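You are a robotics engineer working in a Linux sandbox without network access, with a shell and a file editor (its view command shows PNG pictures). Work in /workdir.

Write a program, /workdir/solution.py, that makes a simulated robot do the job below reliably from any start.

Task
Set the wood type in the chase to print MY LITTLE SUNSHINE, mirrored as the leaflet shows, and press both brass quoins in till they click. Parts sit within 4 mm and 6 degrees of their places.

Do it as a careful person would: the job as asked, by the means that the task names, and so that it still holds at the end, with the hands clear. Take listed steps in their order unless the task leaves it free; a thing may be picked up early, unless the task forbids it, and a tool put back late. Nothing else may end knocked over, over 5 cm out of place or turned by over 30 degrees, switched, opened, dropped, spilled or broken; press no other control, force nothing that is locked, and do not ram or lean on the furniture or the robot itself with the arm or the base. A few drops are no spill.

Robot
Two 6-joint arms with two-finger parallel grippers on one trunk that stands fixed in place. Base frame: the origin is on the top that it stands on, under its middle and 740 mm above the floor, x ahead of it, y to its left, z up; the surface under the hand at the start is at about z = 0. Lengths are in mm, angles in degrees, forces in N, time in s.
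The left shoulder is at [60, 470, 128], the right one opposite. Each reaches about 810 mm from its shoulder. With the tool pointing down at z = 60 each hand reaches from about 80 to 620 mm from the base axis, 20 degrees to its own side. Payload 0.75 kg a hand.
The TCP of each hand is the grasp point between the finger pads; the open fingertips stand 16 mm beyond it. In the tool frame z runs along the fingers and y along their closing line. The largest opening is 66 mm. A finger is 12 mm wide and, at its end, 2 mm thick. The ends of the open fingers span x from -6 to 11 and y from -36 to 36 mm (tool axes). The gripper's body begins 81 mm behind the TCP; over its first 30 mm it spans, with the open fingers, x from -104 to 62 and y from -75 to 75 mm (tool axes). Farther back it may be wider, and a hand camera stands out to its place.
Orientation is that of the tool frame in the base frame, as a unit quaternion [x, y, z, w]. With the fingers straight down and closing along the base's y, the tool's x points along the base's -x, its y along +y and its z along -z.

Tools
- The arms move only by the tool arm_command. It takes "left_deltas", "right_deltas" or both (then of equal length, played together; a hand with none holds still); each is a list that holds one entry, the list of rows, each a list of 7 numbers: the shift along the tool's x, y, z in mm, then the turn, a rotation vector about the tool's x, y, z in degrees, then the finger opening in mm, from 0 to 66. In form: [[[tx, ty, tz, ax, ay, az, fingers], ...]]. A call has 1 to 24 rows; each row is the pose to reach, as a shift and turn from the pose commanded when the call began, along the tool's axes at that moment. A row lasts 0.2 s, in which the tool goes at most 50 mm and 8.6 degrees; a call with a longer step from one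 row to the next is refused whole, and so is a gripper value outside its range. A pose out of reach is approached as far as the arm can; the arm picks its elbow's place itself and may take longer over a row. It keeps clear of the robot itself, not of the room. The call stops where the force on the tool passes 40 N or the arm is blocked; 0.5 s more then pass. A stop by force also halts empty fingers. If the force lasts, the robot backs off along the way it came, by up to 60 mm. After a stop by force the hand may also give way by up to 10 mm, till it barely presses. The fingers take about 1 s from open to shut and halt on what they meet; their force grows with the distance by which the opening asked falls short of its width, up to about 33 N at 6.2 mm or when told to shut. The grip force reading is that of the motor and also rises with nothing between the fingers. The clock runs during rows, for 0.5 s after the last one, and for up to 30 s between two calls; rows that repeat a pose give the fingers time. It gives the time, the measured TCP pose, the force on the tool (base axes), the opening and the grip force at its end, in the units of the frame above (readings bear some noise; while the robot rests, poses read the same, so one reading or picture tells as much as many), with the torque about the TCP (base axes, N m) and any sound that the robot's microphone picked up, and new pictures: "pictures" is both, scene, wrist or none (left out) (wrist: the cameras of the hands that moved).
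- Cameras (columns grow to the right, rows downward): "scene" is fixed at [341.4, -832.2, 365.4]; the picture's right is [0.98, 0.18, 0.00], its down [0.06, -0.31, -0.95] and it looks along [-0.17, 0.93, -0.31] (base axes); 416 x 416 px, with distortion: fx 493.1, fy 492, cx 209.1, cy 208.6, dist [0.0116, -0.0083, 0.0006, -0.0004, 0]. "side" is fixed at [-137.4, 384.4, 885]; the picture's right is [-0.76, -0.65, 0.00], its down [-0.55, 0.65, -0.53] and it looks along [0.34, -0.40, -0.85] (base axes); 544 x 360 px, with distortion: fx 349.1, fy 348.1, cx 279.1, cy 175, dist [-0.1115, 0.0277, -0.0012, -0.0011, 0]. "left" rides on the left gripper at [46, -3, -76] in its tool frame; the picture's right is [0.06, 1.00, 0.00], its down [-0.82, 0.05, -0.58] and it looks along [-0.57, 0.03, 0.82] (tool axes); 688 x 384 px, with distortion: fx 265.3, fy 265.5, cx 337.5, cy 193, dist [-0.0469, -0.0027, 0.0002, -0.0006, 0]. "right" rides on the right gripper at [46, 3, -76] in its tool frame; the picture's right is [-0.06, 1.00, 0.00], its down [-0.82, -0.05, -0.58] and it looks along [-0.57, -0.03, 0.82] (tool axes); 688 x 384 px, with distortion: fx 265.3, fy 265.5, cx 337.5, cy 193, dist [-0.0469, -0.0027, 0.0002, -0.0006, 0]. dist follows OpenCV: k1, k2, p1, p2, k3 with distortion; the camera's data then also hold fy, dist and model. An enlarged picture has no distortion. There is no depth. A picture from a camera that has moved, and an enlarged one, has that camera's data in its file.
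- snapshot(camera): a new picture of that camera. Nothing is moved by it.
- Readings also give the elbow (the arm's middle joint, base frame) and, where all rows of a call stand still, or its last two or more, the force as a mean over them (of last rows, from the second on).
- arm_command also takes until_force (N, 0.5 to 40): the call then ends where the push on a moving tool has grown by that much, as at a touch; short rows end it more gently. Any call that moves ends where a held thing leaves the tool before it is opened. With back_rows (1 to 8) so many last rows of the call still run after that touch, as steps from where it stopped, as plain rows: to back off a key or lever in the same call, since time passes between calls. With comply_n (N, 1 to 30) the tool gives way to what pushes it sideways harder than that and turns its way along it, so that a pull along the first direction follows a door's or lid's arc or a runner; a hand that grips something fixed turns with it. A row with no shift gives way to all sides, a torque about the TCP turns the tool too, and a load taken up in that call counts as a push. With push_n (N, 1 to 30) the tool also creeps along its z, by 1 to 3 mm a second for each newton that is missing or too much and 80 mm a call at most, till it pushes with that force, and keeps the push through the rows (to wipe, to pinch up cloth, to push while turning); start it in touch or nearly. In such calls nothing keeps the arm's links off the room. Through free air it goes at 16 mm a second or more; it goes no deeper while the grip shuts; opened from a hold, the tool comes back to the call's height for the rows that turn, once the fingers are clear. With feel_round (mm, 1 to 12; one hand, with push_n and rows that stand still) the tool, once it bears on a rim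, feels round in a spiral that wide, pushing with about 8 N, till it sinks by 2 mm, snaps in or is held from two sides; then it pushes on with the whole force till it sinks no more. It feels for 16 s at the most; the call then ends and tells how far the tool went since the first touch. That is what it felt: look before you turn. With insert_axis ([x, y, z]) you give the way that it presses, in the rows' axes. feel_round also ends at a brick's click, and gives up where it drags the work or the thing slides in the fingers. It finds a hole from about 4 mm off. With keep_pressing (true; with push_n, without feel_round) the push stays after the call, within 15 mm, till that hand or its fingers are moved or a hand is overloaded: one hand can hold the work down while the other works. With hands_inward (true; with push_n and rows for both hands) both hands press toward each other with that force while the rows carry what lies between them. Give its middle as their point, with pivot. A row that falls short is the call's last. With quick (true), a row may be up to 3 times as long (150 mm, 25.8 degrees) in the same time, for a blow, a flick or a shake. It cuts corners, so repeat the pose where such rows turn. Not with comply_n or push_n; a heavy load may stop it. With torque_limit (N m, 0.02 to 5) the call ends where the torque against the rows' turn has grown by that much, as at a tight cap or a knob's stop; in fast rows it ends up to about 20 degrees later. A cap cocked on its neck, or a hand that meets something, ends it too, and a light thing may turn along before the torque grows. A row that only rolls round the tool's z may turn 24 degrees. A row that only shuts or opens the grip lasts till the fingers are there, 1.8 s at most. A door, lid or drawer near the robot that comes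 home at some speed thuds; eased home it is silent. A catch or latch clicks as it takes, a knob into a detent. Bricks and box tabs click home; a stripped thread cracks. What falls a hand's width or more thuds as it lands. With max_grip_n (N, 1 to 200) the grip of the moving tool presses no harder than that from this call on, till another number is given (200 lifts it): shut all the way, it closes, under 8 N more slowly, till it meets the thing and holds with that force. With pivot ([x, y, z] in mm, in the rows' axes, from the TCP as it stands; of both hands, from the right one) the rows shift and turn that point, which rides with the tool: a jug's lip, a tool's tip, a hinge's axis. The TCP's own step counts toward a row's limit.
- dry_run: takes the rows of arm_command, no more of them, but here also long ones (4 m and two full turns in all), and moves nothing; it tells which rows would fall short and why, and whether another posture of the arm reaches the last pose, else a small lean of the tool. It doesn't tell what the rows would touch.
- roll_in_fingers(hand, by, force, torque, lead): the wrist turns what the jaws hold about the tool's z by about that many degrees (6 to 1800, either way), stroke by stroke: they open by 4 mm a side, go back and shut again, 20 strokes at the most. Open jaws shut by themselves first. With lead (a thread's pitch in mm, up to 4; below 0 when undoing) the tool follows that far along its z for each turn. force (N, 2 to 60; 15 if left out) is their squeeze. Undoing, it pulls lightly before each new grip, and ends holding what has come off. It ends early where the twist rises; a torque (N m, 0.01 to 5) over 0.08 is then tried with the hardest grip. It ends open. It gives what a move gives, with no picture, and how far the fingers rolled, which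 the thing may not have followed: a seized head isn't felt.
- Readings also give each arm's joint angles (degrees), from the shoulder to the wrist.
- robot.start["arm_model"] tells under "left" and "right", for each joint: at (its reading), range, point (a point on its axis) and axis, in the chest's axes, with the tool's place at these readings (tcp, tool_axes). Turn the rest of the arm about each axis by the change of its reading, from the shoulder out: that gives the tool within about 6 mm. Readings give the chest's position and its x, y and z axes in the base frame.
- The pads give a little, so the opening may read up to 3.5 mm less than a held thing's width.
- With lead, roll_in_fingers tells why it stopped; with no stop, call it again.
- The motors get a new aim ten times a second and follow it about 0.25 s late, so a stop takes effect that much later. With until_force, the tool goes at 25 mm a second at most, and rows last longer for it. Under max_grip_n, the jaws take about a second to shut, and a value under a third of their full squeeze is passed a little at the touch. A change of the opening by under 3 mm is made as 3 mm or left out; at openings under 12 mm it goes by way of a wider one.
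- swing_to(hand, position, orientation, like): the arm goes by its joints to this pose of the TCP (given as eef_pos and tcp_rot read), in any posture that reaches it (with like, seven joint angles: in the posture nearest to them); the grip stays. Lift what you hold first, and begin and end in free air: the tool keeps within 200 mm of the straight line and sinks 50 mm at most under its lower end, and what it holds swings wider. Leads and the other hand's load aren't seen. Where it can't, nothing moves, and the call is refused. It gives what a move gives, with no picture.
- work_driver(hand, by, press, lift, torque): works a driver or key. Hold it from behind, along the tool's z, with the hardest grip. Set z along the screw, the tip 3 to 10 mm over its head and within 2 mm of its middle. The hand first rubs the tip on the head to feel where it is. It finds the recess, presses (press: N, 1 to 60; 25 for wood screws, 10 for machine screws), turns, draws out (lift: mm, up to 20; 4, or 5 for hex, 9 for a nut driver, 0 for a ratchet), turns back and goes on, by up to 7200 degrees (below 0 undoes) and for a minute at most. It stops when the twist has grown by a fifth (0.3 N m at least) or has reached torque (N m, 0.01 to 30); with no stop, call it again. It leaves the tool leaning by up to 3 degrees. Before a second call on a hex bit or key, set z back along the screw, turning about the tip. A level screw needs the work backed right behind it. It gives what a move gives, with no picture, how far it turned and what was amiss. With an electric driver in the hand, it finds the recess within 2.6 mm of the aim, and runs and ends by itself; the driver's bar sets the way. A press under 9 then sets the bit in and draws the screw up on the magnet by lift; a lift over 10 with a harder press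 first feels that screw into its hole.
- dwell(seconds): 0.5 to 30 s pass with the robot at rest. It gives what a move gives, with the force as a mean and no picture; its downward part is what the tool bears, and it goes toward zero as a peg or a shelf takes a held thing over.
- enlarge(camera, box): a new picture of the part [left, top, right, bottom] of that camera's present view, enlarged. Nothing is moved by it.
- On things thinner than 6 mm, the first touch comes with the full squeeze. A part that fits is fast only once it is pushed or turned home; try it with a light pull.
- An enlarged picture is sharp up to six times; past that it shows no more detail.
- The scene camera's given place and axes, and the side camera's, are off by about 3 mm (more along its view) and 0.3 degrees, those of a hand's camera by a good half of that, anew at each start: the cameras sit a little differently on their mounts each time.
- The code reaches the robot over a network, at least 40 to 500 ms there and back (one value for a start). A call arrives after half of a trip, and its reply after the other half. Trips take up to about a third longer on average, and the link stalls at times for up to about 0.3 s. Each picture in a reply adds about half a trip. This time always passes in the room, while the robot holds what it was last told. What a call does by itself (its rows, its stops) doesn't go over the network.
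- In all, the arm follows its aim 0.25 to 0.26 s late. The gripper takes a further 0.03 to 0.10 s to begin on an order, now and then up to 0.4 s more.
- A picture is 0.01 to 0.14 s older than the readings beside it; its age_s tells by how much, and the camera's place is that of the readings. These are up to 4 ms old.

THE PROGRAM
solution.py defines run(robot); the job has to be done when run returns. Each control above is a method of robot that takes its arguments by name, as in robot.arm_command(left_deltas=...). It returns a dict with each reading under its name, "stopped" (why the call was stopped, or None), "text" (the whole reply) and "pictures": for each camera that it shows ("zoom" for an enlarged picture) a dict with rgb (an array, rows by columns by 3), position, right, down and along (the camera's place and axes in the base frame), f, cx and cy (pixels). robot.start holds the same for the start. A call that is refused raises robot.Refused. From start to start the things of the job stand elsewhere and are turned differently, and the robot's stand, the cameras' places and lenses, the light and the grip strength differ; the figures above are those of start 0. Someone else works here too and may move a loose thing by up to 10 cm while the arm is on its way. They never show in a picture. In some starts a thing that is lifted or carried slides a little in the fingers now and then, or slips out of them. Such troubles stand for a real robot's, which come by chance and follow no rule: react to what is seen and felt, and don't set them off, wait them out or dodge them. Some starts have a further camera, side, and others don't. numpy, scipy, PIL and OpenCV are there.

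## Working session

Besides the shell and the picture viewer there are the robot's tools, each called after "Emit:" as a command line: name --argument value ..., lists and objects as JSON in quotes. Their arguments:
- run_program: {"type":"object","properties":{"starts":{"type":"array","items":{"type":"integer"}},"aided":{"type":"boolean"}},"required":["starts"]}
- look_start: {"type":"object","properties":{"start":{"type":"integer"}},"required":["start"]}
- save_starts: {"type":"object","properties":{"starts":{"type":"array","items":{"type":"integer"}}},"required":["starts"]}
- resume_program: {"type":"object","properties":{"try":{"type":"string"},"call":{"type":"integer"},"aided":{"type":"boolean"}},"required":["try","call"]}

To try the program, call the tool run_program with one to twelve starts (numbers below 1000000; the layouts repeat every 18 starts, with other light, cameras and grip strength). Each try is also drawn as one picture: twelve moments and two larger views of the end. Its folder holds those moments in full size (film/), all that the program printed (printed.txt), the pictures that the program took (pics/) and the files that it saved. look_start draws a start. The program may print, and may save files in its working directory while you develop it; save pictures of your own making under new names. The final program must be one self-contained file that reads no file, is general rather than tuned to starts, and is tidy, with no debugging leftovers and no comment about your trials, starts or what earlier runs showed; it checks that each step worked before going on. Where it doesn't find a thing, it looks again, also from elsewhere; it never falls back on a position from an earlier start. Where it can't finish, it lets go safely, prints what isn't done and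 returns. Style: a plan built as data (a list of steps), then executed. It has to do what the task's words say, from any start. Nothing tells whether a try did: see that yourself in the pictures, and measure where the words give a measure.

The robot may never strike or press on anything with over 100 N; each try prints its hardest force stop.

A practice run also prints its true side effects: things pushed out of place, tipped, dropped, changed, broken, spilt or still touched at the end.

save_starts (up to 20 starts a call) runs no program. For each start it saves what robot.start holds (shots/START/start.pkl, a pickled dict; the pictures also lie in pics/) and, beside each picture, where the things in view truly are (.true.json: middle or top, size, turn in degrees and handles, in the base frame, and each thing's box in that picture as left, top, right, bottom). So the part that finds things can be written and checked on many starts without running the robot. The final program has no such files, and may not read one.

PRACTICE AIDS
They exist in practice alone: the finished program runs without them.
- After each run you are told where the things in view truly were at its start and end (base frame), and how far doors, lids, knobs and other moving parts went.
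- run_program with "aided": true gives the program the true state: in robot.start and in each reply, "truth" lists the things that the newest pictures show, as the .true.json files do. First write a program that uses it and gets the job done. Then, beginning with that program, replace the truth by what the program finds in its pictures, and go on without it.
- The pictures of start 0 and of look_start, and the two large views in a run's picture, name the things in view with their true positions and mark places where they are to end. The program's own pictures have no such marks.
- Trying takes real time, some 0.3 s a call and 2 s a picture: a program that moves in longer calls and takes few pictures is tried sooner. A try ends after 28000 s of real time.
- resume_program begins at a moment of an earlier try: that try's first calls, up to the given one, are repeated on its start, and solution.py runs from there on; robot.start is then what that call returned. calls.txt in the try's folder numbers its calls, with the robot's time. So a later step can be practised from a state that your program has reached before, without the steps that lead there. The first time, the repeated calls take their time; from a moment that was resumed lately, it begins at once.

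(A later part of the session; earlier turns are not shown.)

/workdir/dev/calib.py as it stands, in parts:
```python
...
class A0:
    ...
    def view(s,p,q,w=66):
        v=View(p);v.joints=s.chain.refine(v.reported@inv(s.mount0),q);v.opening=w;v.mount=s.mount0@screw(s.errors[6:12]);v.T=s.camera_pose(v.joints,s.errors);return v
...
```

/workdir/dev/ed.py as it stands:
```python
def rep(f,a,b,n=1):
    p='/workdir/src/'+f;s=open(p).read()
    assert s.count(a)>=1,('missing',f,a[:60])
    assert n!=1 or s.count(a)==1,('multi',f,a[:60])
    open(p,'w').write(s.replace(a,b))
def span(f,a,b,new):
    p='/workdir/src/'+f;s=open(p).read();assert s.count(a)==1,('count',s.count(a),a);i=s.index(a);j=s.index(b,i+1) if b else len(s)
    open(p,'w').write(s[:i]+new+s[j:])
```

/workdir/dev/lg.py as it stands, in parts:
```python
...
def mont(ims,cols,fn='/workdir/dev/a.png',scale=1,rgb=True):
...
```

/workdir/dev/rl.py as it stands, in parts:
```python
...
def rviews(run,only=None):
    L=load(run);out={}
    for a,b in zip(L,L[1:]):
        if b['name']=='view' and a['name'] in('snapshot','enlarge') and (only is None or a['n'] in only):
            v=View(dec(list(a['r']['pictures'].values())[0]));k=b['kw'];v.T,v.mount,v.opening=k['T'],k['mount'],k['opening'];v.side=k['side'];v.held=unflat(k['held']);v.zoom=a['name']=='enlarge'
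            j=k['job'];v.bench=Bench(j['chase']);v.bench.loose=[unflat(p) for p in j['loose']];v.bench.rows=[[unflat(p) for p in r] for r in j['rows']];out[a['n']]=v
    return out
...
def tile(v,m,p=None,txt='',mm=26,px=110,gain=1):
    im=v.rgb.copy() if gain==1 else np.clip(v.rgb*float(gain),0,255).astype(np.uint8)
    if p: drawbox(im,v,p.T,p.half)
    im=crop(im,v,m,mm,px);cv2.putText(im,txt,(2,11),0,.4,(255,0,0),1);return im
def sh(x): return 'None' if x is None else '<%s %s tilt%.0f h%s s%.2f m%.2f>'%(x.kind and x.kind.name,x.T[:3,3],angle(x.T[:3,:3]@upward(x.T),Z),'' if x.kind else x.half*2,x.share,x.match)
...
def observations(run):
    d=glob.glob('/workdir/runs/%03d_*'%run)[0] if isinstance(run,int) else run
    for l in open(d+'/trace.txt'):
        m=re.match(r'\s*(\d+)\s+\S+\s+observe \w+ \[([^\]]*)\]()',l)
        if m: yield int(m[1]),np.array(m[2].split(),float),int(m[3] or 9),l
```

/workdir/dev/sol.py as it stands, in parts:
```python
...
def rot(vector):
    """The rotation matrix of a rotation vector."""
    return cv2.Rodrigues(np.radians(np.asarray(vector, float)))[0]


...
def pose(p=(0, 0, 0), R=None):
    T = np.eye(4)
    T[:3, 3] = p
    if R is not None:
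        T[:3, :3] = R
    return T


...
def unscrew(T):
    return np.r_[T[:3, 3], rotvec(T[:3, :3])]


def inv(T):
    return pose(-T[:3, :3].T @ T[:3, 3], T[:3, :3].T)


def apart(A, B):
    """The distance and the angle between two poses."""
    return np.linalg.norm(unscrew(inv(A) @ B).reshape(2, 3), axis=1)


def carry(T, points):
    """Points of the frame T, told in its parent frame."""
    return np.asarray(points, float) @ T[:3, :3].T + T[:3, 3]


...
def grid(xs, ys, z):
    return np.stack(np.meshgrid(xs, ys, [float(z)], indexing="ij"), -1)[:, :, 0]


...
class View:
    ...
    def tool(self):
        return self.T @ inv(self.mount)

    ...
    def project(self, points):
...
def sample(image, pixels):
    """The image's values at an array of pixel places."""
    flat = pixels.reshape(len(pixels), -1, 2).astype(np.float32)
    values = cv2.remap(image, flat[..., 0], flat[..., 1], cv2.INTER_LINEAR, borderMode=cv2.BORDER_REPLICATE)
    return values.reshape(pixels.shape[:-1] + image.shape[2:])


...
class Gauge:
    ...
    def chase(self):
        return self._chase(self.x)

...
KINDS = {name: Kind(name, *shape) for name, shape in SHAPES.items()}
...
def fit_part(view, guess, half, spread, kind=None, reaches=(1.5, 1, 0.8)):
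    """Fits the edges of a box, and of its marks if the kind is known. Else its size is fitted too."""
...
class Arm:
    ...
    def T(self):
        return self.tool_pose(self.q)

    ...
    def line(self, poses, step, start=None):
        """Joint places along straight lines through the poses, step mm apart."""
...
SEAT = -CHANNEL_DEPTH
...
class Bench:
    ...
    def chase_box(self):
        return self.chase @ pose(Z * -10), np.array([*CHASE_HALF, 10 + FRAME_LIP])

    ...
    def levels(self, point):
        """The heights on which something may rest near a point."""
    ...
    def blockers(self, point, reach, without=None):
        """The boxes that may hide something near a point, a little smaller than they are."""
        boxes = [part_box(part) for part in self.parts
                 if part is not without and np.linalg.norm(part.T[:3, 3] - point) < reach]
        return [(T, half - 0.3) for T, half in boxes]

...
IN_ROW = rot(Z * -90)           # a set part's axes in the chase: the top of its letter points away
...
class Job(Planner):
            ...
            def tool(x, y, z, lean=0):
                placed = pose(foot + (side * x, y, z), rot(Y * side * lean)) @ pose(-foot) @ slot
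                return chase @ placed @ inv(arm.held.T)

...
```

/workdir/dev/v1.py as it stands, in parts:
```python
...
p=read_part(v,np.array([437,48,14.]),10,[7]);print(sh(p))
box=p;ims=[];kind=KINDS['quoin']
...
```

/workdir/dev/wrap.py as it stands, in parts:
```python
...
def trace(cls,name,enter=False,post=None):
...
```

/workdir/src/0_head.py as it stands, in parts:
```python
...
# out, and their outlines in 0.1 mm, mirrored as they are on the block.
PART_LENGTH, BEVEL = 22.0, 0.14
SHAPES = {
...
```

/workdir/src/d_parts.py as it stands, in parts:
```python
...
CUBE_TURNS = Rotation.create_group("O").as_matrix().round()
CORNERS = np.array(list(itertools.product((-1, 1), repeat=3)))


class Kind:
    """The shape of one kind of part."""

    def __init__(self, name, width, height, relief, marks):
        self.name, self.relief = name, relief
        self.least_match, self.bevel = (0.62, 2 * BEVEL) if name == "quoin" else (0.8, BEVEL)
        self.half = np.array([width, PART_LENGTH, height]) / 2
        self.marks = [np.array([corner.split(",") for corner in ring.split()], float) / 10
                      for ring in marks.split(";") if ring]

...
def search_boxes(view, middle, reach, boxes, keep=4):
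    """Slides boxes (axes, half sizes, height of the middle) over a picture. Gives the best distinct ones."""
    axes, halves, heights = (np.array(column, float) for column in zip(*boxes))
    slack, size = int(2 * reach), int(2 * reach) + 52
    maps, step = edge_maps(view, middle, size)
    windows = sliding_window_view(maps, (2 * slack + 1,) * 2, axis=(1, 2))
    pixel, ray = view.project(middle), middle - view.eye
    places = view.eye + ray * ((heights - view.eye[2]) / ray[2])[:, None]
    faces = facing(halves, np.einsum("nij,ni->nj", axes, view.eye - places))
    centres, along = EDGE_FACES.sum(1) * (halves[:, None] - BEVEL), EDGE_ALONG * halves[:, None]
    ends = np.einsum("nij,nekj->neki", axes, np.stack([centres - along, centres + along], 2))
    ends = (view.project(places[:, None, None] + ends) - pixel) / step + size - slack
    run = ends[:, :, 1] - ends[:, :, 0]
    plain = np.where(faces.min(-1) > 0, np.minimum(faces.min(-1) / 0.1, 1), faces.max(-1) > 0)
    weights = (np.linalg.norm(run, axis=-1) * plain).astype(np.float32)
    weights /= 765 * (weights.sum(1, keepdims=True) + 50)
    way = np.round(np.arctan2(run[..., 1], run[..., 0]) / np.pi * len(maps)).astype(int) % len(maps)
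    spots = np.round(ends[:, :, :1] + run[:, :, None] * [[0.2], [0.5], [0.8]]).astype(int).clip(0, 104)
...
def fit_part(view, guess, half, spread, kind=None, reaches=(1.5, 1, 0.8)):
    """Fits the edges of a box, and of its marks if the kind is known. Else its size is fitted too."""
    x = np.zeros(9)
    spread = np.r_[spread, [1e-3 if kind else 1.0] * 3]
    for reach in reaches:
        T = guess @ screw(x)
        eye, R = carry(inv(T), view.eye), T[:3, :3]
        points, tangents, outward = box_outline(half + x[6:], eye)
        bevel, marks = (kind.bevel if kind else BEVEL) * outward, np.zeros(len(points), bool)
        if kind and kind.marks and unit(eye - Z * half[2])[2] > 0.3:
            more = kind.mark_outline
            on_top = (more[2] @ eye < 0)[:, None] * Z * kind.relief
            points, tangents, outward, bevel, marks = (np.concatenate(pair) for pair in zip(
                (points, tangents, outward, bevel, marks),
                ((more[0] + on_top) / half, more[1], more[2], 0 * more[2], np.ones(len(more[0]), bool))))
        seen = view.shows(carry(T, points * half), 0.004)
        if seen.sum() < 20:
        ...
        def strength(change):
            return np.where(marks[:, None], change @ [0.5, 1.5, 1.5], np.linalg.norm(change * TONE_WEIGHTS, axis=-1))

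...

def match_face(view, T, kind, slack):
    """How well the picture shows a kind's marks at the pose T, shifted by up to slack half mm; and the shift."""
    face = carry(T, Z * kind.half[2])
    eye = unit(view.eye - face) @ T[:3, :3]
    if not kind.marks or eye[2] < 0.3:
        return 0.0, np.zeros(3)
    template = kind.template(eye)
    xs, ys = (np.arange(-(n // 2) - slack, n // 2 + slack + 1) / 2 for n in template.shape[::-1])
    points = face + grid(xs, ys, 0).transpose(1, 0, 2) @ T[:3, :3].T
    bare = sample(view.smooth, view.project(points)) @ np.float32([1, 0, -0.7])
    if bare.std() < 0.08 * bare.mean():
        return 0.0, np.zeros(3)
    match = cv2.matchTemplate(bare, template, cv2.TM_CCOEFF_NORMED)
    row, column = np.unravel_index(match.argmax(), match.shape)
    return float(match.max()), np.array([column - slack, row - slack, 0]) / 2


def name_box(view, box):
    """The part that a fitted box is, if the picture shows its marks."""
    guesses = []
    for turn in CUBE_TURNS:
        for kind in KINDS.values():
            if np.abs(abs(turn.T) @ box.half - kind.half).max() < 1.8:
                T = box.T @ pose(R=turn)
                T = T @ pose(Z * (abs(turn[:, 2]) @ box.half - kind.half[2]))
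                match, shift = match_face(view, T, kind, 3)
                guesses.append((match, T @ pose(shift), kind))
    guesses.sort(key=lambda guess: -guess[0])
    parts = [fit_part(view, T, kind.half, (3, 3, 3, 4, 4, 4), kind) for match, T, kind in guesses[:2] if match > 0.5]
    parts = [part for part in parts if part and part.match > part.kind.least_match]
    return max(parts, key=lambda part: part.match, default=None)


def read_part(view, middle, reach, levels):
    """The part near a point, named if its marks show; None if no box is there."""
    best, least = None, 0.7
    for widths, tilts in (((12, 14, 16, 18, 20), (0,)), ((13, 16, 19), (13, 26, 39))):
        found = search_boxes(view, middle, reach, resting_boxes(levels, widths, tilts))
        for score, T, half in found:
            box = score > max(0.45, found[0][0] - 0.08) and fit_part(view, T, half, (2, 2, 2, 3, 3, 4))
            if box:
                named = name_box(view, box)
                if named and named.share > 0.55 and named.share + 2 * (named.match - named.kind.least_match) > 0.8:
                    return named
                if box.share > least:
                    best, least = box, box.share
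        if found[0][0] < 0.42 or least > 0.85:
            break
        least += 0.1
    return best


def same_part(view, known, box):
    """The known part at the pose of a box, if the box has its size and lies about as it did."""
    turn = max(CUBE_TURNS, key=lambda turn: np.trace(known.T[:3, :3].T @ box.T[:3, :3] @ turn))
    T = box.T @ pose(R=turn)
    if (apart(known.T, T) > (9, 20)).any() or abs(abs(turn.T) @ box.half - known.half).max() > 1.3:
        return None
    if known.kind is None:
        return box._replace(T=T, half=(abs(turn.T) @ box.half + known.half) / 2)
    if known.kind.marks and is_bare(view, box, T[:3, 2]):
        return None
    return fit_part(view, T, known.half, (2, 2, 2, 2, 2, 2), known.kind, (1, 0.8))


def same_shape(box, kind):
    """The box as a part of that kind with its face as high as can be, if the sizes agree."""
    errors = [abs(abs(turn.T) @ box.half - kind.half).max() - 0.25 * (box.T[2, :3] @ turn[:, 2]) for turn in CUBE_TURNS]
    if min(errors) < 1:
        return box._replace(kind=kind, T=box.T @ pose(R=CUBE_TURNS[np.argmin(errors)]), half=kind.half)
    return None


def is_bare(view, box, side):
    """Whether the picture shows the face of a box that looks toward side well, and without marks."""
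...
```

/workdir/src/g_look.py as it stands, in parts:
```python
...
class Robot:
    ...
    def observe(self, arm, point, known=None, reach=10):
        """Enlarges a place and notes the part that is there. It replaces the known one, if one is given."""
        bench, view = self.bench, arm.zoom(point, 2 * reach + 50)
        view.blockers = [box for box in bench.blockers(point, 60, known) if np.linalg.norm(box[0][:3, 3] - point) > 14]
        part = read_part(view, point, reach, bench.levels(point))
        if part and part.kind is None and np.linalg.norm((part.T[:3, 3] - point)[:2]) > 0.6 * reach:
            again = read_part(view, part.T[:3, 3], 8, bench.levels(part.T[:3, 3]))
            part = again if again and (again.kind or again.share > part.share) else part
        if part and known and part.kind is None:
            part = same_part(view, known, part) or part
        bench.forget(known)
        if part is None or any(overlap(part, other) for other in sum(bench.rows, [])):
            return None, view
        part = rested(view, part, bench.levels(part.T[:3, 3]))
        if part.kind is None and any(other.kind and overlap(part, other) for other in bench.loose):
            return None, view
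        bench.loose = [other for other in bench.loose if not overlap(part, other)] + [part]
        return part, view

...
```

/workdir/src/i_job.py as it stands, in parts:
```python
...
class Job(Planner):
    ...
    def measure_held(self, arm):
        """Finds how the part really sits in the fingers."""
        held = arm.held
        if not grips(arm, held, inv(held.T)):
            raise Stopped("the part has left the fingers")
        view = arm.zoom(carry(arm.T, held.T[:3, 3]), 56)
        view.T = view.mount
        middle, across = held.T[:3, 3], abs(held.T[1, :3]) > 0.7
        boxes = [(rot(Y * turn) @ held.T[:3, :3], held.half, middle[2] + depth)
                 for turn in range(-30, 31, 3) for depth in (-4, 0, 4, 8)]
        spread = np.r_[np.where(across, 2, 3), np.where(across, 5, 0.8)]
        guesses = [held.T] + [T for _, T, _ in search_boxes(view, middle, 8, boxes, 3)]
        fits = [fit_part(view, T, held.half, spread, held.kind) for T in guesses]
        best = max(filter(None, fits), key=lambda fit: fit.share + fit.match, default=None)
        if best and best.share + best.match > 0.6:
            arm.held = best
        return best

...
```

View /workdir/dev/a.png

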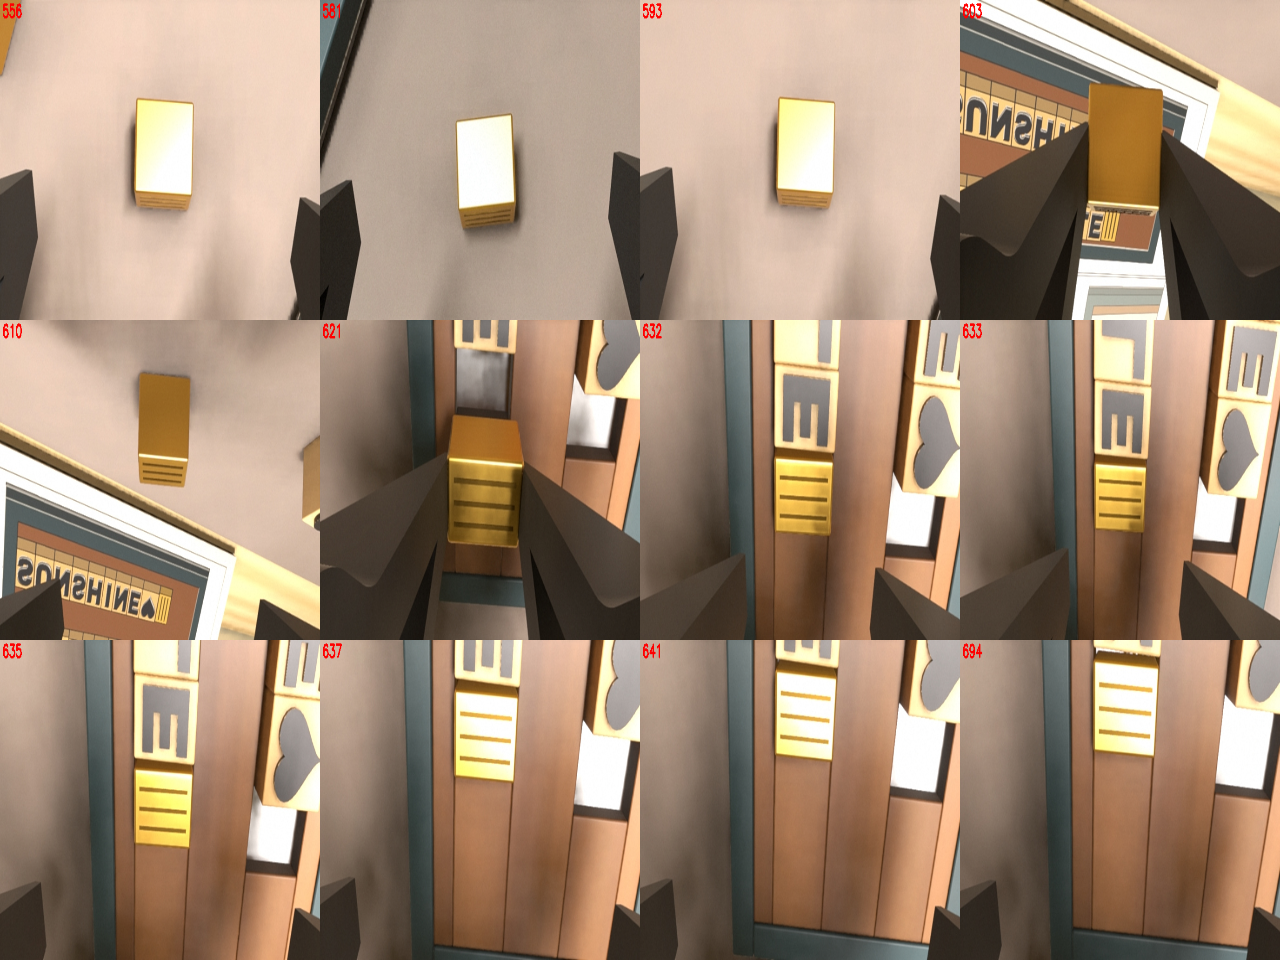

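```bash
cd /workdir/dev; cat > q2.py <<'E'
from rl import *
V=rviews(13,(632,633,635,637,641));ims=[]
for n,v in V.items():
    b=v.bench;kind=KINDS['quoin']
    start=-100+sum(2*p.half[0] for p in b.rows[0]);T=b.chase@pose((24,start+8,SEAT+10),IN_ROW)
    v.blockers=[box for box in b.blockers(T[:3,3],70) if np.linalg.norm(box[0][:3,3]-T[:3,3])>8]+[b.chase_box()]
    for shift in (0,2,-2,-4):
        for lift in (0,3):
            f=fit_part(v,T@pose((shift,0,lift)),kind.half,(2,1.5,1.5,1.5,1.5,2),kind)
            print(n,shift,lift,sh(f),f and unscrew(inv(T)@f.T))
            if n in (632,635) and lift==0: ims.append(tile(v,T[:3,3],f,'%d %d'%(shift,lift),20,300))
    print([sh(p) for p in b.rows[0][-2:]])
mont(ims,4)
E
python q2.py | head -20;  grep -n -A14 "see_chase left" ../runs/013_start21/trace.txt | grep -v TEXT | cut -c1-200
```

```text
632 0 0 <quoin [262.2  50.8  20.4] tilt2 h s0.66 m0.58> [-0.7 -0.3  0.4 -0.2  1.9  1.4]
632 0 3 <quoin [262.4  50.8  21. ] tilt3 h s0.71 m0.63> [-0.7 -0.2  1.   0.7  2.7  1.4]
632 2 0 <quoin [262.6  48.3  20.1] tilt2 h s1.00 m0.47> [ 1.8 -0.   0.1  1.7 -0.3  0.7]
632 2 3 <quoin [262.6  48.1  20.4] tilt2 h s1.00 m0.47> [ 1.9 -0.   0.4  1.7 -0.5  0.6]
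632 -2 0 <quoin [262.4  52.   20.2] tilt2 h s0.50 m0.53> [-2.  -0.2  0.2  1.1 -1.9  1.1]
632 -2 3 <quoin [262.4  51.9  20.6] tilt2 h s0.51 m0.54> [-1.9 -0.1  0.6  1.3 -1.7  1.1]
632 -4 0 <quoin [262.4  53.8  20. ] tilt5 h s0.70 m0.34> [-3.7 -0.2 -0.   1.  -4.7  0.8]
632 -4 3 <quoin [262.5  54.3  21.3] tilt2 h s0.69 m0.50> [-4.3 -0.   1.3  2.  -0.7  0.8]
['<L [262.7  20.1  20.8] tilt0 h s0.87 m0.96>', '<E [262.4  36.2  20.8] tilt0 h s0.87 m0.95>']
633 0 0 <quoin [262.2  51.1  20.5] tilt3 h s0.76 m0.72> [-1.  -0.3  0.5  0.1  2.7  1.2]
633 0 3 <quoin [262.3  51.   20.9] tilt3 h s0.87 m0.72> [-0.9 -0.3  0.9  0.2  3.   1.2]
633 2 0 <quoin [262.5  48.3  20.1] tilt1 h s0.97 m0.51> [ 1.8 -0.1  0.1  1.4  0.1  0.6]
633 2 3 <quoin [262.5  48.2  20.4] tilt2 h s0.94 m0.50> [ 1.9 -0.1  0.4  1.5 -0.1  0.6]
633 -2 0 <quoin [262.1  51.6  19.7] tilt4 h s0.54 m0.80> [-1.5 -0.4 -0.3 -0.3 -3.8  1.1]
633 -2 3 <quoin [262.1  51.1  20.1] tilt1 h s0.93 m0.80> [-1.1 -0.4  0.1 -0.5 -1.3  1. ]
633 -4 0 <quoin [262.3  54.2  20.1] tilt3 h s0.73 m0.44> [-4.1 -0.3  0.1  0.5 -3.1  0.7]
633 -4 3 <quoin [262.2  54.1  20.5] tilt3 h s0.73 m0.44> [-4.  -0.3  0.5  0.1 -3.1  0.6]
['<L [262.7  20.1  20.8] tilt0 h s0.87 m0.96>', '<E [262.4  36.2  20.8] tilt0 h s0.87 m0.95>']
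635 0 0 <quoin [262.4  50.8  20.6] tilt2 h s0.69 m0.51> [-0.7 -0.1  0.6  0.7  2.   0.7]
635 0 3 <quoin [262.5  50.7  21. ] tilt2 h s0.67 m0.52> [-0.6 -0.1  1.   1.2  2.   0.7]
153: 622 1007.8    see_chase left -> T[238.8   3.8  17.8] d[-0.  -0.1 -0.2 -0.3  1.   0.1] 
155- 623 1009.7    glide T[265.2  59.6  66.2] -> None off[-0.4  0.  -0.3] F[-10.4  16.   -2. ] w21.1 
156- 623 1009.7    settle T[265.2  59.6  66.2] (2 1.5 3) 3 -> True off[-0.4  0.  -0.3] 
158- 624 1011.3    glide T[264.9  59.5  51.2] -> None off[-0.5  0.8 -1.2] F[ 1.4 -3.   5.1] w21.1 
160- 625 1013.3    glide T[265.   51.9  51.2] -> None off[-0.8  0.1 -1.1] F[-8.9 15.4 -2. ] w21.1 
163- 627 1015.7    settle T[265.   55.2  51.2] (1.2 0.7 2.5) 4 -> True off[-0.3  0.1 -0.9] 
165- 628 1018.9    glide T[264.8  55.2  43.2] T[270.3  55.2  42.1] T[266.7  55.1  36.9] T[264.1  55.1  36.5] -> None off[-1.3 -2.1  2.7] F[ 10.1 -19.9  -1. ] w21.1 
166- 628 1018.9    let_go left 34.00003581620848
```

View /workdir/dev/a.png

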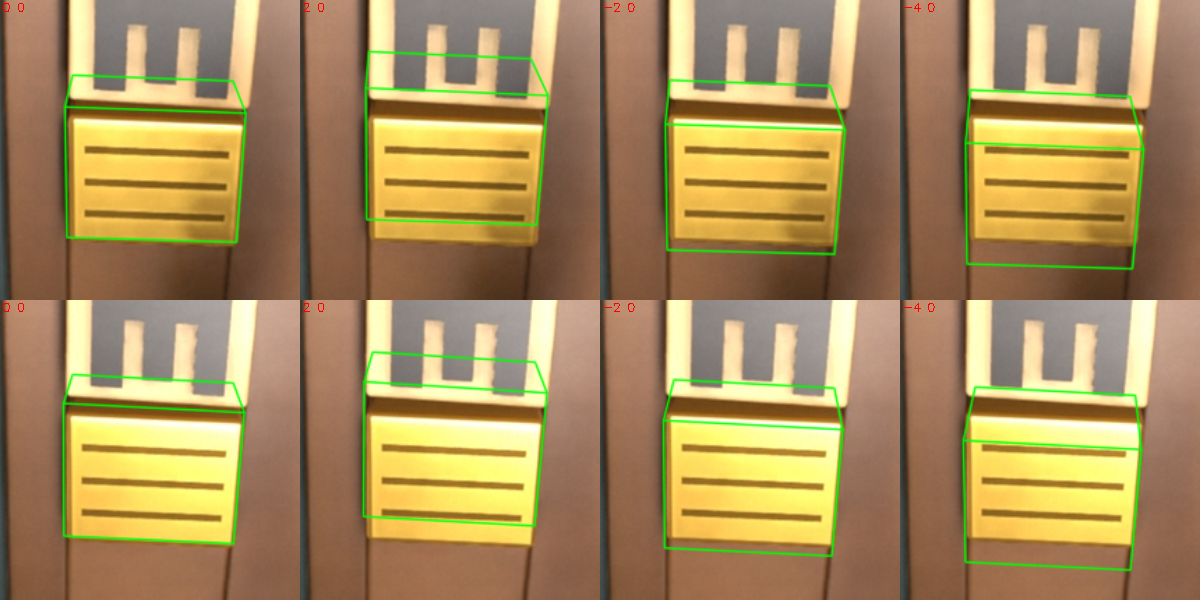

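```bash
cd /workdir/dev; cat > e1.py <<'E'
from ed import *
rep('d_parts.py','''        self.least_match, self.bevel = (0.62, 2 * BEVEL) if name == "quoin" else (0.8, BEVEL)
''','''        self.finish = BRASS if name == "quoin" else WOOD
''')
rep('d_parts.py','''CORNERS = np.array(list(itertools.product((-1, 1), repeat=3)))
''','''CORNERS = np.array(list(itertools.product((-1, 1), repeat=3)))

# How marks show on a material: the mix of colours and of tones in which they are darker than the
# bare face, how well they must agree with their drawing, and how far the edges are rounded off.
Finish = namedtuple("Finish", "colours tones least_match bevel")
WOOD = Finish(np.float32([1, 0, -0.7]), np.float32([0.5, 1.5, 1.5]), 0.8, 0.14)
BRASS = Finish(np.float32([0, 1, 0]), np.float32([1, 0, 0]), 0.7, 0.28)
''')
rep('0_head.py','PART_LENGTH, BEVEL = 22.0, 0.14','PART_LENGTH = 22.0')
rep('d_parts.py','(halves[:, None] - BEVEL)','(halves[:, None] - WOOD.bevel)')
rep('d_parts.py','''    x = np.zeros(9)
    spread = np.r_[spread''','''    x, finish = np.zeros(9), kind.finish if kind else WOOD
    spread = np.r_[spread''')
rep('d_parts.py','(kind.bevel if kind else BEVEL) * outward','finish.bevel * outward')
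rep('d_parts.py','change @ [0.5, 1.5, 1.5]','change @ finish.tones')
rep('d_parts.py','''    bare = sample(view.smooth, view.project(points)) @ np.float32([1, 0, -0.7])
    if bare.std() < 0.08 * bare.mean():''','''    bare = sample(view.smooth, view.project(points)) @ kind.finish.colours
    if bare.std() < 0.05 * bare.mean():''')
rep('d_parts.py','part.match > part.kind.least_match','part.match > part.kind.finish.least_match')
rep('d_parts.py','named.kind.least_match','named.kind.finish.least_match')
rep('i_job.py','kind.least_match','kind.finish.least_match')
span('d_parts.py','    bare = sample(view.smooth, view.project(points)) @ np.float32([1, 0, -0.7])',None,'''    for finish in (WOOD, BRASS):
        bare = sample(view.smooth, view.project(points)) @ finish.colours
        dark = cv2.morphologyEx(bare, cv2.MORPH_BLACKHAT, np.ones((13, 13)))
        if np.percentile(dark[seen], 90) > 0.2 * np.median((bare + dark)[seen]):
            return False
    return True
''')
span('d_parts.py','def same_part(','def same_shape','''def same_box(known, box):
    """A known box at the pose of a new one, if that has its size and lies about as it did."""
    turn = max(CUBE_TURNS, key=lambda turn: np.trace(known.T[:3, :3].T @ box.T[:3, :3] @ turn))
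    T, half = box.T @ pose(R=turn), abs(turn.T) @ box.half
    if (apart(known.T, T) > (9, 20)).any() or abs(half - known.half).max() > 1.3:
        return None
    return box._replace(T=T, half=(half + known.half) / 2)


def same_part(view, known, reach):
    """A named part found anew near its pose, unless its face shows without its marks."""
    boxes = [(rot(Z * yaw) @ known.T[:3, :3], known.half, known.T[2, 3]) for yaw in range(-18, 19, 3)]
    guesses = [T for score, T, _ in search_boxes(view, known.T[:3, 3], reach, boxes, 3) if score > 0.42]
    part = best_fit(view, guesses, known.kind, (2, 2, 2, 2, 2, 2))
    return None if part is None or (known.kind.marks and is_bare(view, part, part.T[:3, 2])) else part


''')
rep('d_parts.py','''def match_face(view''','''def best_fit(view, guesses, kind, spread):
    """The best of the fits of a kind of part that begin at these poses, or None."""
    fits = [fit_part(view, T, kind.half, spread, kind) for T in guesses]
    return max(filter(None, fits), key=lambda fit: fit.share + fit.match, default=None)


def match_face(view''')
rep('g_look.py','''        if part and known and part.kind is None:
            part = same_part(view, known, part) or part
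''','''        if known and known.kind and not (part and part.kind):
            again = same_part(view, known, reach)
            part = again if again and again.share > max(0.75, part.share - 0.12 if part else 0) else part
        elif known and part and part.kind is None:
            part = same_box(known, part) or part
''')
rep('i_job.py','''        fits = [fit_part(view, T, held.half, spread, held.kind) for T in guesses]
''','''        fits = [fit_part(view, T, held.half, spread, held.kind) for T in guesses]
''')
E
python e1.py; python mk.py; python q2.py | head -24; cat > q3.py <<'E'
from rl import *
import sys
# all observations of runs: quoin matches
for run in (13,12):
    obs={n:(p,l) for n,p,r,l in observations(run) if 'quoin' in l}
    V=rviews(run,set(obs))
    for n,v in V.items():
        p,l=obs[n];b=v.bench
        known=min(b.loose,key=lambda q:np.linalg.norm(q.T[:3,3]-p),default=None)
        if known and np.linalg.norm(known.T[:3,3]-p)>3: known=None
        v.blockers=[box for box in b.blockers(p,60,known) if np.linalg.norm(box[0][:3,3]-p)>14]
        part=read_part(v,p,12,b.levels(p))
        print(run,n,sh(part),'|',sh(same_part(v,known,10)) if known and known.kind else '-','| was',l.split('->')[1][:70].strip())
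E
python q3.py
```

```text
632 0 0 <quoin [262.2  51.   19.9] tilt3 h s0.87 m0.74> [-0.9 -0.4 -0.1 -0.3 -3.1  1.1]
632 0 3 <quoin [262.3  50.8  20.2] tilt3 h s0.94 m0.74> [-0.8 -0.3  0.2  0.1 -3.3  1.1]
632 2 0 <quoin [262.4  47.4  20. ] tilt1 h s1.00 m0.55> [ 2.7 -0.2  0.   0.6 -0.2  0.7]
632 2 3 <quoin [262.5  47.7  20.7] tilt3 h s0.73 m0.59> [ 2.4 -0.   0.7  1.2  2.3  0.5]
632 -2 0 <quoin [262.1  51.   19.7] tilt3 h s0.90 m0.74> [-1.  -0.4 -0.3 -0.7 -2.9  1.1]
632 -2 3 <quoin [262.2  50.9  20.2] tilt3 h s0.87 m0.74> [-0.8 -0.3  0.2 -0.3 -3.2  1.1]
632 -4 0 <quoin [262.4  54.5  20.6] tilt5 h s0.72 m0.54> [-4.4 -0.2  0.6  1.  -4.4  0.4]
632 -4 3 <quoin [262.5  54.4  21. ] tilt4 h s0.72 m0.54> [-4.4 -0.1  1.   1.7 -4.   0.3]
['<L [262.7  20.1  20.8] tilt0 h s0.87 m0.96>', '<E [262.4  36.2  20.8] tilt0 h s0.87 m0.95>']
633 0 0 <quoin [262.1  51.1  19.7] tilt3 h s0.90 m0.75> [-1.1 -0.4 -0.3 -0.6 -2.6  0.9]
633 0 3 <quoin [262.2  51.   20.1] tilt3 h s0.90 m0.76> [-0.9 -0.4  0.1 -0.1 -3.   0.9]
633 2 0 <quoin [262.4  47.4  20.3] tilt1 h s1.00 m0.57> [ 2.6 -0.2  0.3  0.7  0.3  0.3]
633 2 3 <quoin [262.4  47.4  20.9] tilt2 h s0.83 m0.58> [ 2.6 -0.2  0.9  0.8  1.5  0.1]
633 -2 0 <quoin [262.1  51.1  19.7] tilt3 h s0.90 m0.76> [-1.1 -0.4 -0.3 -0.6 -2.6  0.9]
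633 -2 3 <quoin [262.1  51.1  19.9] tilt3 h s0.90 m0.75> [-1.  -0.5 -0.1 -0.7 -2.7  0.8]
633 -4 0 <quoin [262.3  54.6  20.3] tilt4 h s0.67 m0.54> [-4.5 -0.2  0.3  1.1 -4.3  0.8]
633 -4 3 <quoin [262.3  54.6  20.6] tilt4 h s0.67 m0.54> [-4.6 -0.2  0.6  1.1 -3.8  0.6]
['<L [262.7  20.1  20.8] tilt0 h s0.87 m0.96>', '<E [262.4  36.2  20.8] tilt0 h s0.87 m0.95>']
635 0 0 <quoin [262.3  50.9  19.9] tilt4 h s0.93 m0.82> [-0.8 -0.2 -0.1  0.4 -3.7  0.9]
635 0 3 <quoin [262.4  50.8  20.2] tilt4 h s0.93 m0.82> [-0.7 -0.2  0.2  0.5 -3.8  0.9]
635 2 0 <quoin [262.5  47.3  20.7] tilt1 h s0.93 m0.54> [ 2.8 -0.1  0.7  0.9  0.1  0.4]
635 2 3 <quoin [262.4  47.3  21.1] tilt1 h s0.79 m0.55> [ 2.7 -0.2  1.1  0.4  1.   0.2]
635 -2 0 <quoin [262.3  51.   19.7] tilt4 h s0.96 m0.82> [-0.9 -0.2 -0.3  0.3 -3.5  0.9]
635 -2 3 <quoin [262.3  50.9  20. ] tilt4 h s0.93 m0.82> [-0.8 -0.2  0.   0.4 -3.7  0.9]
13 534 <None [387.7  32.8  12.9] tilt2 h[19.9 22.  14.1] s0.94 m0.00> | <quoin [387.5  33.   13.5] tilt2 h s0.92 m0.00> | was (<quoin [387.3  33.3  14.7] tilt90 yaw-144 h s0.92 m0.00> V)
13 553 <None [358.7  40.9  13.8] tilt2 h[19.3 21.8 15.2] s0.95 m0.00> | <quoin [358.8  40.6  12.8] tilt2 h s0.79 m0.00> | was (<quoin [358.6  41.   14.6] tilt90 yaw-150 h s0.79 m0.00> V)
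13 556 <None [358.8  40.5  12.8] tilt5 h[20.2 21.8 12.1] s0.94 m0.00> | <quoin [358.8  40.6  12.2] tilt2 h s0.90 m0.00> | was (<None [358.8  40.6  13. ] tilt0 yaw-150 h[20.2 21.8 12.1] s0.94 m0.0
13 559 <None [434.8  48.5  14.8] tilt4 h[18.9 21.7 17.3] s0.94 m0.00> | <quoin [435.1  48.5  14.6] tilt1 h s0.95 m0.00> | was (<quoin [434.9  48.5  14.9] tilt90 yaw98 h s0.95 m0.00> V)
13 578 <None [359.9 -38.8  13.8] tilt2 h[19.9 21.9 15.5] s0.97 m0.00> | <quoin [359.7 -38.4  14.5] tilt1 h s0.98 m0.00> | was (<quoin [359.5 -38.2  14.9] tilt90 yaw30 h s0.98 m0.00> V)
13 581 <None [361.1 -39.   12.8] tilt7 h[20.8 22.   9.7] s0.90 m0.00> | <quoin [361.  -39.   10.8] tilt1 h s0.73 m0.00> | was (<None [361.1 -39.   12.8] tilt7 yaw-149 h[20.8 22.   9.7] s0.89 m0.0
13 583 <quoin [359.7 -40.9  15.2] tilt0 h s0.94 m0.87> | - | was (<quoin [359.8 -40.8  15.1] tilt90 yaw-148 h s0.93 m0.84> V)
13 590 <quoin [358.7  41.9  15.1] tilt0 h s0.75 m0.93> | - | was (<quoin [358.7  41.6  15. ] tilt90 yaw-151 h s0.77 m0.84> V)
13 593 <None [358.8  40.5  12.7] tilt5 h[20.3 21.8 11.8] s0.94 m0.00> | <quoin [358.7  40.5  11.8] tilt2 h s0.92 m0.00> | was (<quoin [358.4  41.1  14.4] tilt90 yaw-150 h s0.94 m0.00> V)
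13 610 <quoin [399.1  80.7  15.5] tilt1 h s1.00 m0.91> | <quoin [399.   80.7  15.5] tilt1 h s1.00 m0.92> | was (<quoin [397.1  79.5  16.7] tilt0 yaw-60 h s1.00 m0.93> V)
13 612 <quoin [400.7  81.7  14.3] tilt1 h s0.94 m0.87> | <quoin [400.7  81.7  14.3] tilt1 h s0.95 m0.87> | was (<quoin [400.2  81.4  16.4] tilt0 yaw121 h s0.95 m0.89> V)
13 633 <None [262.3  52.   22. ] tilt13 h[16.5 21.4 21.2] s0.96 m0.00> | - | was (<quoin [262.6  51.6  19.9] tilt0 yaw1 h s0.73 m0.81> V)
13 635 <None [261.5  63.3  19.1] tilt5 h[22.  22.5 17. ] s0.89 m0.00> | None | was (<None [262.4  66.2  18.2] tilt0 yaw-179 h[18.9 22.1 15.1] s0.86 m0.0
12 60 <quoin [386.5  34.5  14.8] tilt1 h s0.84 m0.90> | - | was (<quoin [386.4  34.5  15. ] tilt90 yaw-143 h s0.85 m0.88> V)
12 111 <quoin [438.6  48.7  13.5] tilt1 h s0.79 m0.75> | - | was (<quoin [439.2  49.9  14.7] tilt90 yaw97 h s0.80 m0.72> V)
12 534 <None [387.7  32.7  12.9] tilt2 h[19.9 21.9 14. ] s0.95 m0.00> | <quoin [387.6  32.9  13.3] tilt1 h s0.95 m0.00> | was (<quoin [387.3  33.2  14.7] tilt90 yaw-144 h s0.92 m0.00> V)
12 552 <None [359.8  40.9  13.8] tilt3 h[20.1 21.8 13.8] s0.92 m0.00> | <quoin [359.6  41.   14.2] tilt1 h s0.95 m0.00> | was (<quoin [359.5  41.1  14.8] tilt90 yaw-120 h s0.95 m0.00> V)
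12 554 <None [359.6  40.8  13.9] tilt2 h[20.  21.9 14.2] s0.90 m0.00> | <quoin [359.5  40.9  14.3] tilt1 h s0.92 m0.00> | was (<quoin [359.3  41.   14.9] tilt90 yaw-120 h s0.92 m0.00> V)
12 573 <None [360.5  40.6  13.8] tilt3 h[20.1 21.8 13.7] s0.89 m0.00> | <quoin [360.4  40.7  14. ] tilt1 h s0.89 m0.00> | was (<quoin [360.2  40.8  14.8] tilt90 yaw-120 h s0.87 m0.00> V)
12 575 <None [359.6  40.9  17.3] tilt1 h[19.3 21.3 15.2] s0.95 m0.00> | <quoin [360.5  40.5  14. ] tilt1 h s0.94 m0.00> | was (<quoin [360.2  40.6  14.8] tilt90 yaw-120 h s0.95 m0.00> V)
12 594 <None [359.5  40.6  17.2] tilt1 h[19.1 21.2 15. ] s0.95 m0.00> | <quoin [360.7  40.1  12.6] tilt1 h s0.92 m0.00> | was (<quoin [360.2  40.3  14.5] tilt90 yaw-120 h s0.89 m0.00> V)
12 596 <None [359.4  40.6  17.2] tilt1 h[19.1 21.3 15.7] s0.95 m0.00> | <quoin [360.3  40.1  13.8] tilt1 h s0.94 m0.00> | was (<quoin [360.   40.3  14.8] tilt90 yaw-120 h s0.94 m0.00> V)
12 615 <None [358.6  39.9  13.8] tilt2 h[19.9 21.8 14.5] s0.98 m0.00> | <quoin [358.5  40.   14. ] tilt1 h s0.97 m0.00> | was (<quoin [358.3  40.1  14.8] tilt90 yaw-120 h s0.95 m0.00> V)
12 617 <None [357.7  40.6  17.2] tilt1 h[19.2 21.2 15.3] s0.90 m0.00> | <quoin [358.7  40.1  13.5] tilt1 h s0.89 m0.00> | was (<quoin [358.4  40.3  14.7] tilt90 yaw-120 h s0.92 m0.00> V)
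12 635 <None [359.9  39.8  13.8] tilt3 h[20.  21.7 13.5] s0.90 m0.00> | <quoin [359.9  39.8  13.5] tilt1 h s0.90 m0.00> | was (<quoin [359.6  39.9  14.7] tilt90 yaw-120 h s0.89 m0.00> V)
12 637 <None [359.1  40.3  17.3] tilt1 h[19.2 21.3 15.6] s0.94 m0.00> | <quoin [359.9  39.9  14. ] tilt1 h s0.94 m0.00> | was (<quoin [359.7  40.   14.8] tilt90 yaw-120 h s0.92 m0.00> V)
12 653 <None [359.   39.9  17.2] tilt1 h[19.1 21.2 15.3] s0.90 m0.00> | <quoin [360.1  39.5  13. ] tilt1 h s0.90 m0.00> | was (<quoin [359.7  39.7  14.6] tilt90 yaw-120 h s0.90 m0.00> V)
12 655 <None [358.8  39.9  17.2] tilt1 h[19.1 21.3 15.8] s0.94 m0.00> | <quoin [359.7  39.4  13.9] tilt1 h s0.95 m0.00> | was (<quoin [359.5  39.5  14.8] tilt90 yaw-120 h s0.94 m0.00> V)
12 672 <None [360.1  39.6  13.7] tilt3 h[20.2 21.7 13. ] s0.92 m0.00> | <quoin [360.   39.7  13.6] tilt1 h s0.92 m0.00> | was (<None [360.1  39.6  13.6] tilt0 yaw-120 h[20.2 21.7 13.1] s0.92 m0.0
12 674 <None [436.2  48.8  14. ] tilt3 h[19.  21.9 17.4] s1.00 m0.00> | <quoin [435.8  48.7  14.9] tilt1 h s1.00 m0.00> | was (<quoin [435.8  48.7  15. ] tilt90 yaw97 h s1.00 m0.00> V)
12 690 <None [360.3 -39.8  13.7] tilt3 h[19.2 21.8 16.8] s0.98 m0.00> | <quoin [360.2 -39.7  14.1] tilt1 h s0.97 m0.00> | was (<quoin [359.8 -39.5  14.8] tilt90 yaw59 h s0.95 m0.00> V)
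12 692 <None [360.4 -39.8  13.8] tilt1 h[19.3 21.9 16.5] s0.95 m0.00> | <quoin [360.1 -39.6  14.4] tilt0 h s0.97 m0.00> | was (<quoin [359.8 -39.5  14.9] tilt90 yaw59 h s0.98 m0.00> V)
12 710 <None [361.6 -41.3  13.7] tilt1 h[19.9 21.9 15.4] s0.98 m0.00> | <quoin [361.2 -41.1  14.3] tilt1 h s0.98 m0.00> | was (<quoin [360.8 -40.9  14.8] tilt90 yaw60 h s0.98 m0.00> V)
12 712 <None [361.3 -40.7  13.9] tilt2 h[19.4 21.8 16.4] s0.97 m0.00> | <quoin [361.1 -40.6  14.2] tilt1 h s0.97 m0.00> | was (<quoin [360.8 -40.4  14.8] tilt90 yaw60 h s0.95 m0.00> V)
12 728 <None [360.9 -39.6  13.9] tilt1 h[19.6 21.9 15.7] s1.00 m0.00> | <quoin [360.7 -39.4  14.3] tilt1 h s1.00 m0.00> | was (<quoin [360.3 -39.3  14.9] tilt90 yaw60 h s1.00 m0.00> V)
12 730 <None [361.  -39.2  13.7] tilt2 h[19.3 21.9 16.6] s0.94 m0.00> | <quoin [360.6 -39.   14.6] tilt0 h s0.95 m0.00> | was (<quoin [360.4 -38.9  14.9] tilt90 yaw60 h s0.94 m0.00> V)
12 748 <None [360.9 -39.3  13.9] tilt1 h[19.4 21.9 16.3] s0.97 m0.00> | <quoin [360.7 -39.2  14.4] tilt0 h s0.95 m0.00> | was (<quoin [360.4 -39.1  14.9] tilt90 yaw60 h s0.97 m0.00> V)
12 750 <None [361.2 -39.3  13.8] tilt1 h[19.5 21.9 16.2] s0.95 m0.00> | <quoin [360.9 -39.1  14.4] tilt0 h s0.95 m0.00> | was (<quoin [360.7 -39.   14.9] tilt90 yaw59 h s0.95 m0.00> V)
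12 766 <None [360.5 -40.   13.9] tilt2 h[19.3 21.9 16.6] s0.97 m0.00> | <quoin [360.2 -39.9  14.6] tilt0 h s0.97 m0.00> | was (<quoin [360.  -39.8  14.9] tilt90 yaw60 h s0.98 m0.00> V)
12 768 <None [360.3 -39.7  13.8] tilt3 h[19.3 21.8 16.7] s0.95 m0.00> | <quoin [360.  -39.6  14.4] tilt1 h s0.94 m0.00> | was (<quoin [359.7 -39.4  14.9] tilt90 yaw60 h s0.94 m0.00> V)
12 786 <None [360.8 -39.9  13.9] tilt1 h[19.7 21.9 15.6] s1.00 m0.00> | <quoin [360.6 -39.8  14.2] tilt1 h s1.00 m0.00> | was (<quoin [360.2 -39.6  14.8] tilt90 yaw60 h s1.00 m0.00> V)
12 788 <None [361.  -39.8  13.9] tilt2 h[19.4 21.9 16.4] s0.95 m0.00> | <quoin [360.6 -39.6  14.7] tilt1 h s0.95 m0.00> | was (<quoin [360.5 -39.5  14.9] tilt90 yaw60 h s0.95 m0.00> V)
12 807 <None [360.1 -41.   13.9] tilt1 h[19.7 21.9 15.6] s1.00 m0.00> | <quoin [359.8 -40.8  14.4] tilt1 h s1.00 m0.00> | was (<quoin [359.5 -40.7  14.9] tilt90 yaw60 h s1.00 m0.00> V)
12 809 <None [360.2 -40.7  13.7] tilt2 h[19.4 21.9 16.5] s0.94 m0.00> | <quoin [359.9 -40.6  14.4] tilt1 h s0.95 m0.00> | was (<quoin [359.6 -40.4  14.9] tilt90 yaw60 h s0.95 m0.00> V)
12 826 <None [360.4 -40.1  13.9] tilt2 h[19.4 21.8 16.5] s1.00 m0.00> | <quoin [360.2 -40.   14.3] tilt1 h s1.00 m0.00> | was (<quoin [359.9 -39.8  14.8] tilt90 yaw59 h s0.98 m0.00> V)
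12 828 <None [360.3 -40.1  14. ] tilt2 h[19.5 21.9 16.1] s0.95 m0.00> | <quoin [360.  -39.9  14.5] tilt1 h s0.95 m0.00> | was (<quoin [359.8 -39.8  14.9] tilt90 yaw59 h s0.95 m0.00> V)
12 846 <None [361.1 -39.7  13.8] tilt1 h[19.6 22.  15.8] s1.00 m0.00> | <quoin [360.7 -39.5  14.5] tilt1 h s1.00 m0.00> | was (<quoin [360.4 -39.4  14.9] tilt90 yaw60 h s1.00 m0.00> V)
```

```bash
cd /workdir/dev; cat > q4.py <<'E'
from rl import *
V=rviews(13,(632,635,637,641,612,590,583,621));ims=[]
for n,v in V.items():
    b=v.bench;kind=KINDS['quoin']
    if n>630: T=b.chase@pose((24,47.5,SEAT+10),IN_ROW)
    elif n==621: T=v.tool@v.held.T;T=fit_part(v,T@pose((0,0,0)),kind.half,(2,2,2,2,2,2),kind) ;T=v.tool@pose((4,1.1,19.5),v.held.T[:3,:3])
    else:
        p=min(b.loose,key=lambda q:np.linalg.norm(v.project(q.T[:3,3])-v.size/2));q=read_part(v,p.T[:3,3],10,[7.]);T=q.T
    pts=carry(T,grid(np.arange(-13,13,1/12),np.arange(-13,13,1/12),10).transpose(1,0,2))
    im=sample(v.rgb,v.project(pts)).copy()
    for x in (-8,-4.6,-3.4,-.6,.6,3.4,4.6,8): cv2.line(im,(int((x+13)*12),0),(int((x+13)*12),60),(255,0,0),1)
    for y in (-11,-9,9,11): cv2.line(im,(0,int((y+13)*12)),(70,int((y+13)*12)),(255,0,0),1)
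    cv2.putText(im,str(n),(5,300),0,.6,(0,0,255),2);ims.append(im)
    g=im[110:200,:,1].astype(float).mean(0);d=np.gradient(g);e=[(round(i/12-13,1),round(d[i])) for i in range(2,len(d)-2) if abs(d[i])>3 and abs(d[i])==abs(d[max(i-4,0):i+5]).max()];print(n,e)
mont(ims,4)
E
python q4.py
```

```text
583 [(-4.5, -4), (-3.4, 5), (-0.5, -4), (0.7, 6), (3.5, -5), (4.7, 6)]
590 [(-8.9, 14), (-8.0, -22), (-4.3, -9), (-3.4, 10), (-0.4, -9), (0.6, 9), (3.6, -8), (4.5, 9), (7.3, -5), (8.0, 5)]
612 [(-7.4, 13), (-4.6, -16), (-3.7, 17), (-0.5, -18), (0.4, 19), (3.6, -19), (4.5, 20), (7.2, 15), (7.8, -35)]
621 [(-7.8, 16), (-7.2, 3), (-4.7, -12), (-3.7, 15), (-0.6, -16), (0.3, 17), (3.3, -17), (4.3, 21), (7.1, 22), (7.6, -38)]
632 [(-7.2, 16), (-4.3, -22), (-3.5, 23), (-0.3, -24), (0.5, 27), (3.7, -30), (4.5, 30), (6.7, 5), (7.8, -38), (9.8, 32), (12.2, -15)]
635 [(-7.2, 23), (-4.4, -27), (-3.6, 29), (-0.4, -30), (0.4, 30), (3.7, -31), (4.4, 34), (7.8, -36), (9.8, 38), (12.2, -16)]
637 [(-7.4, 36), (-4.4, -28), (-3.7, 29), (-0.4, -25), (0.3, 26), (3.6, -21), (4.3, 22), (7.6, -34), (9.7, 42), (12.2, -14)]
641 [(-7.3, 36), (-4.3, -27), (-3.6, 27), (-0.3, -24), (0.4, 24), (3.6, -20), (4.3, 22), (7.6, -35), (9.8, 37), (12.2, -12)]
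```

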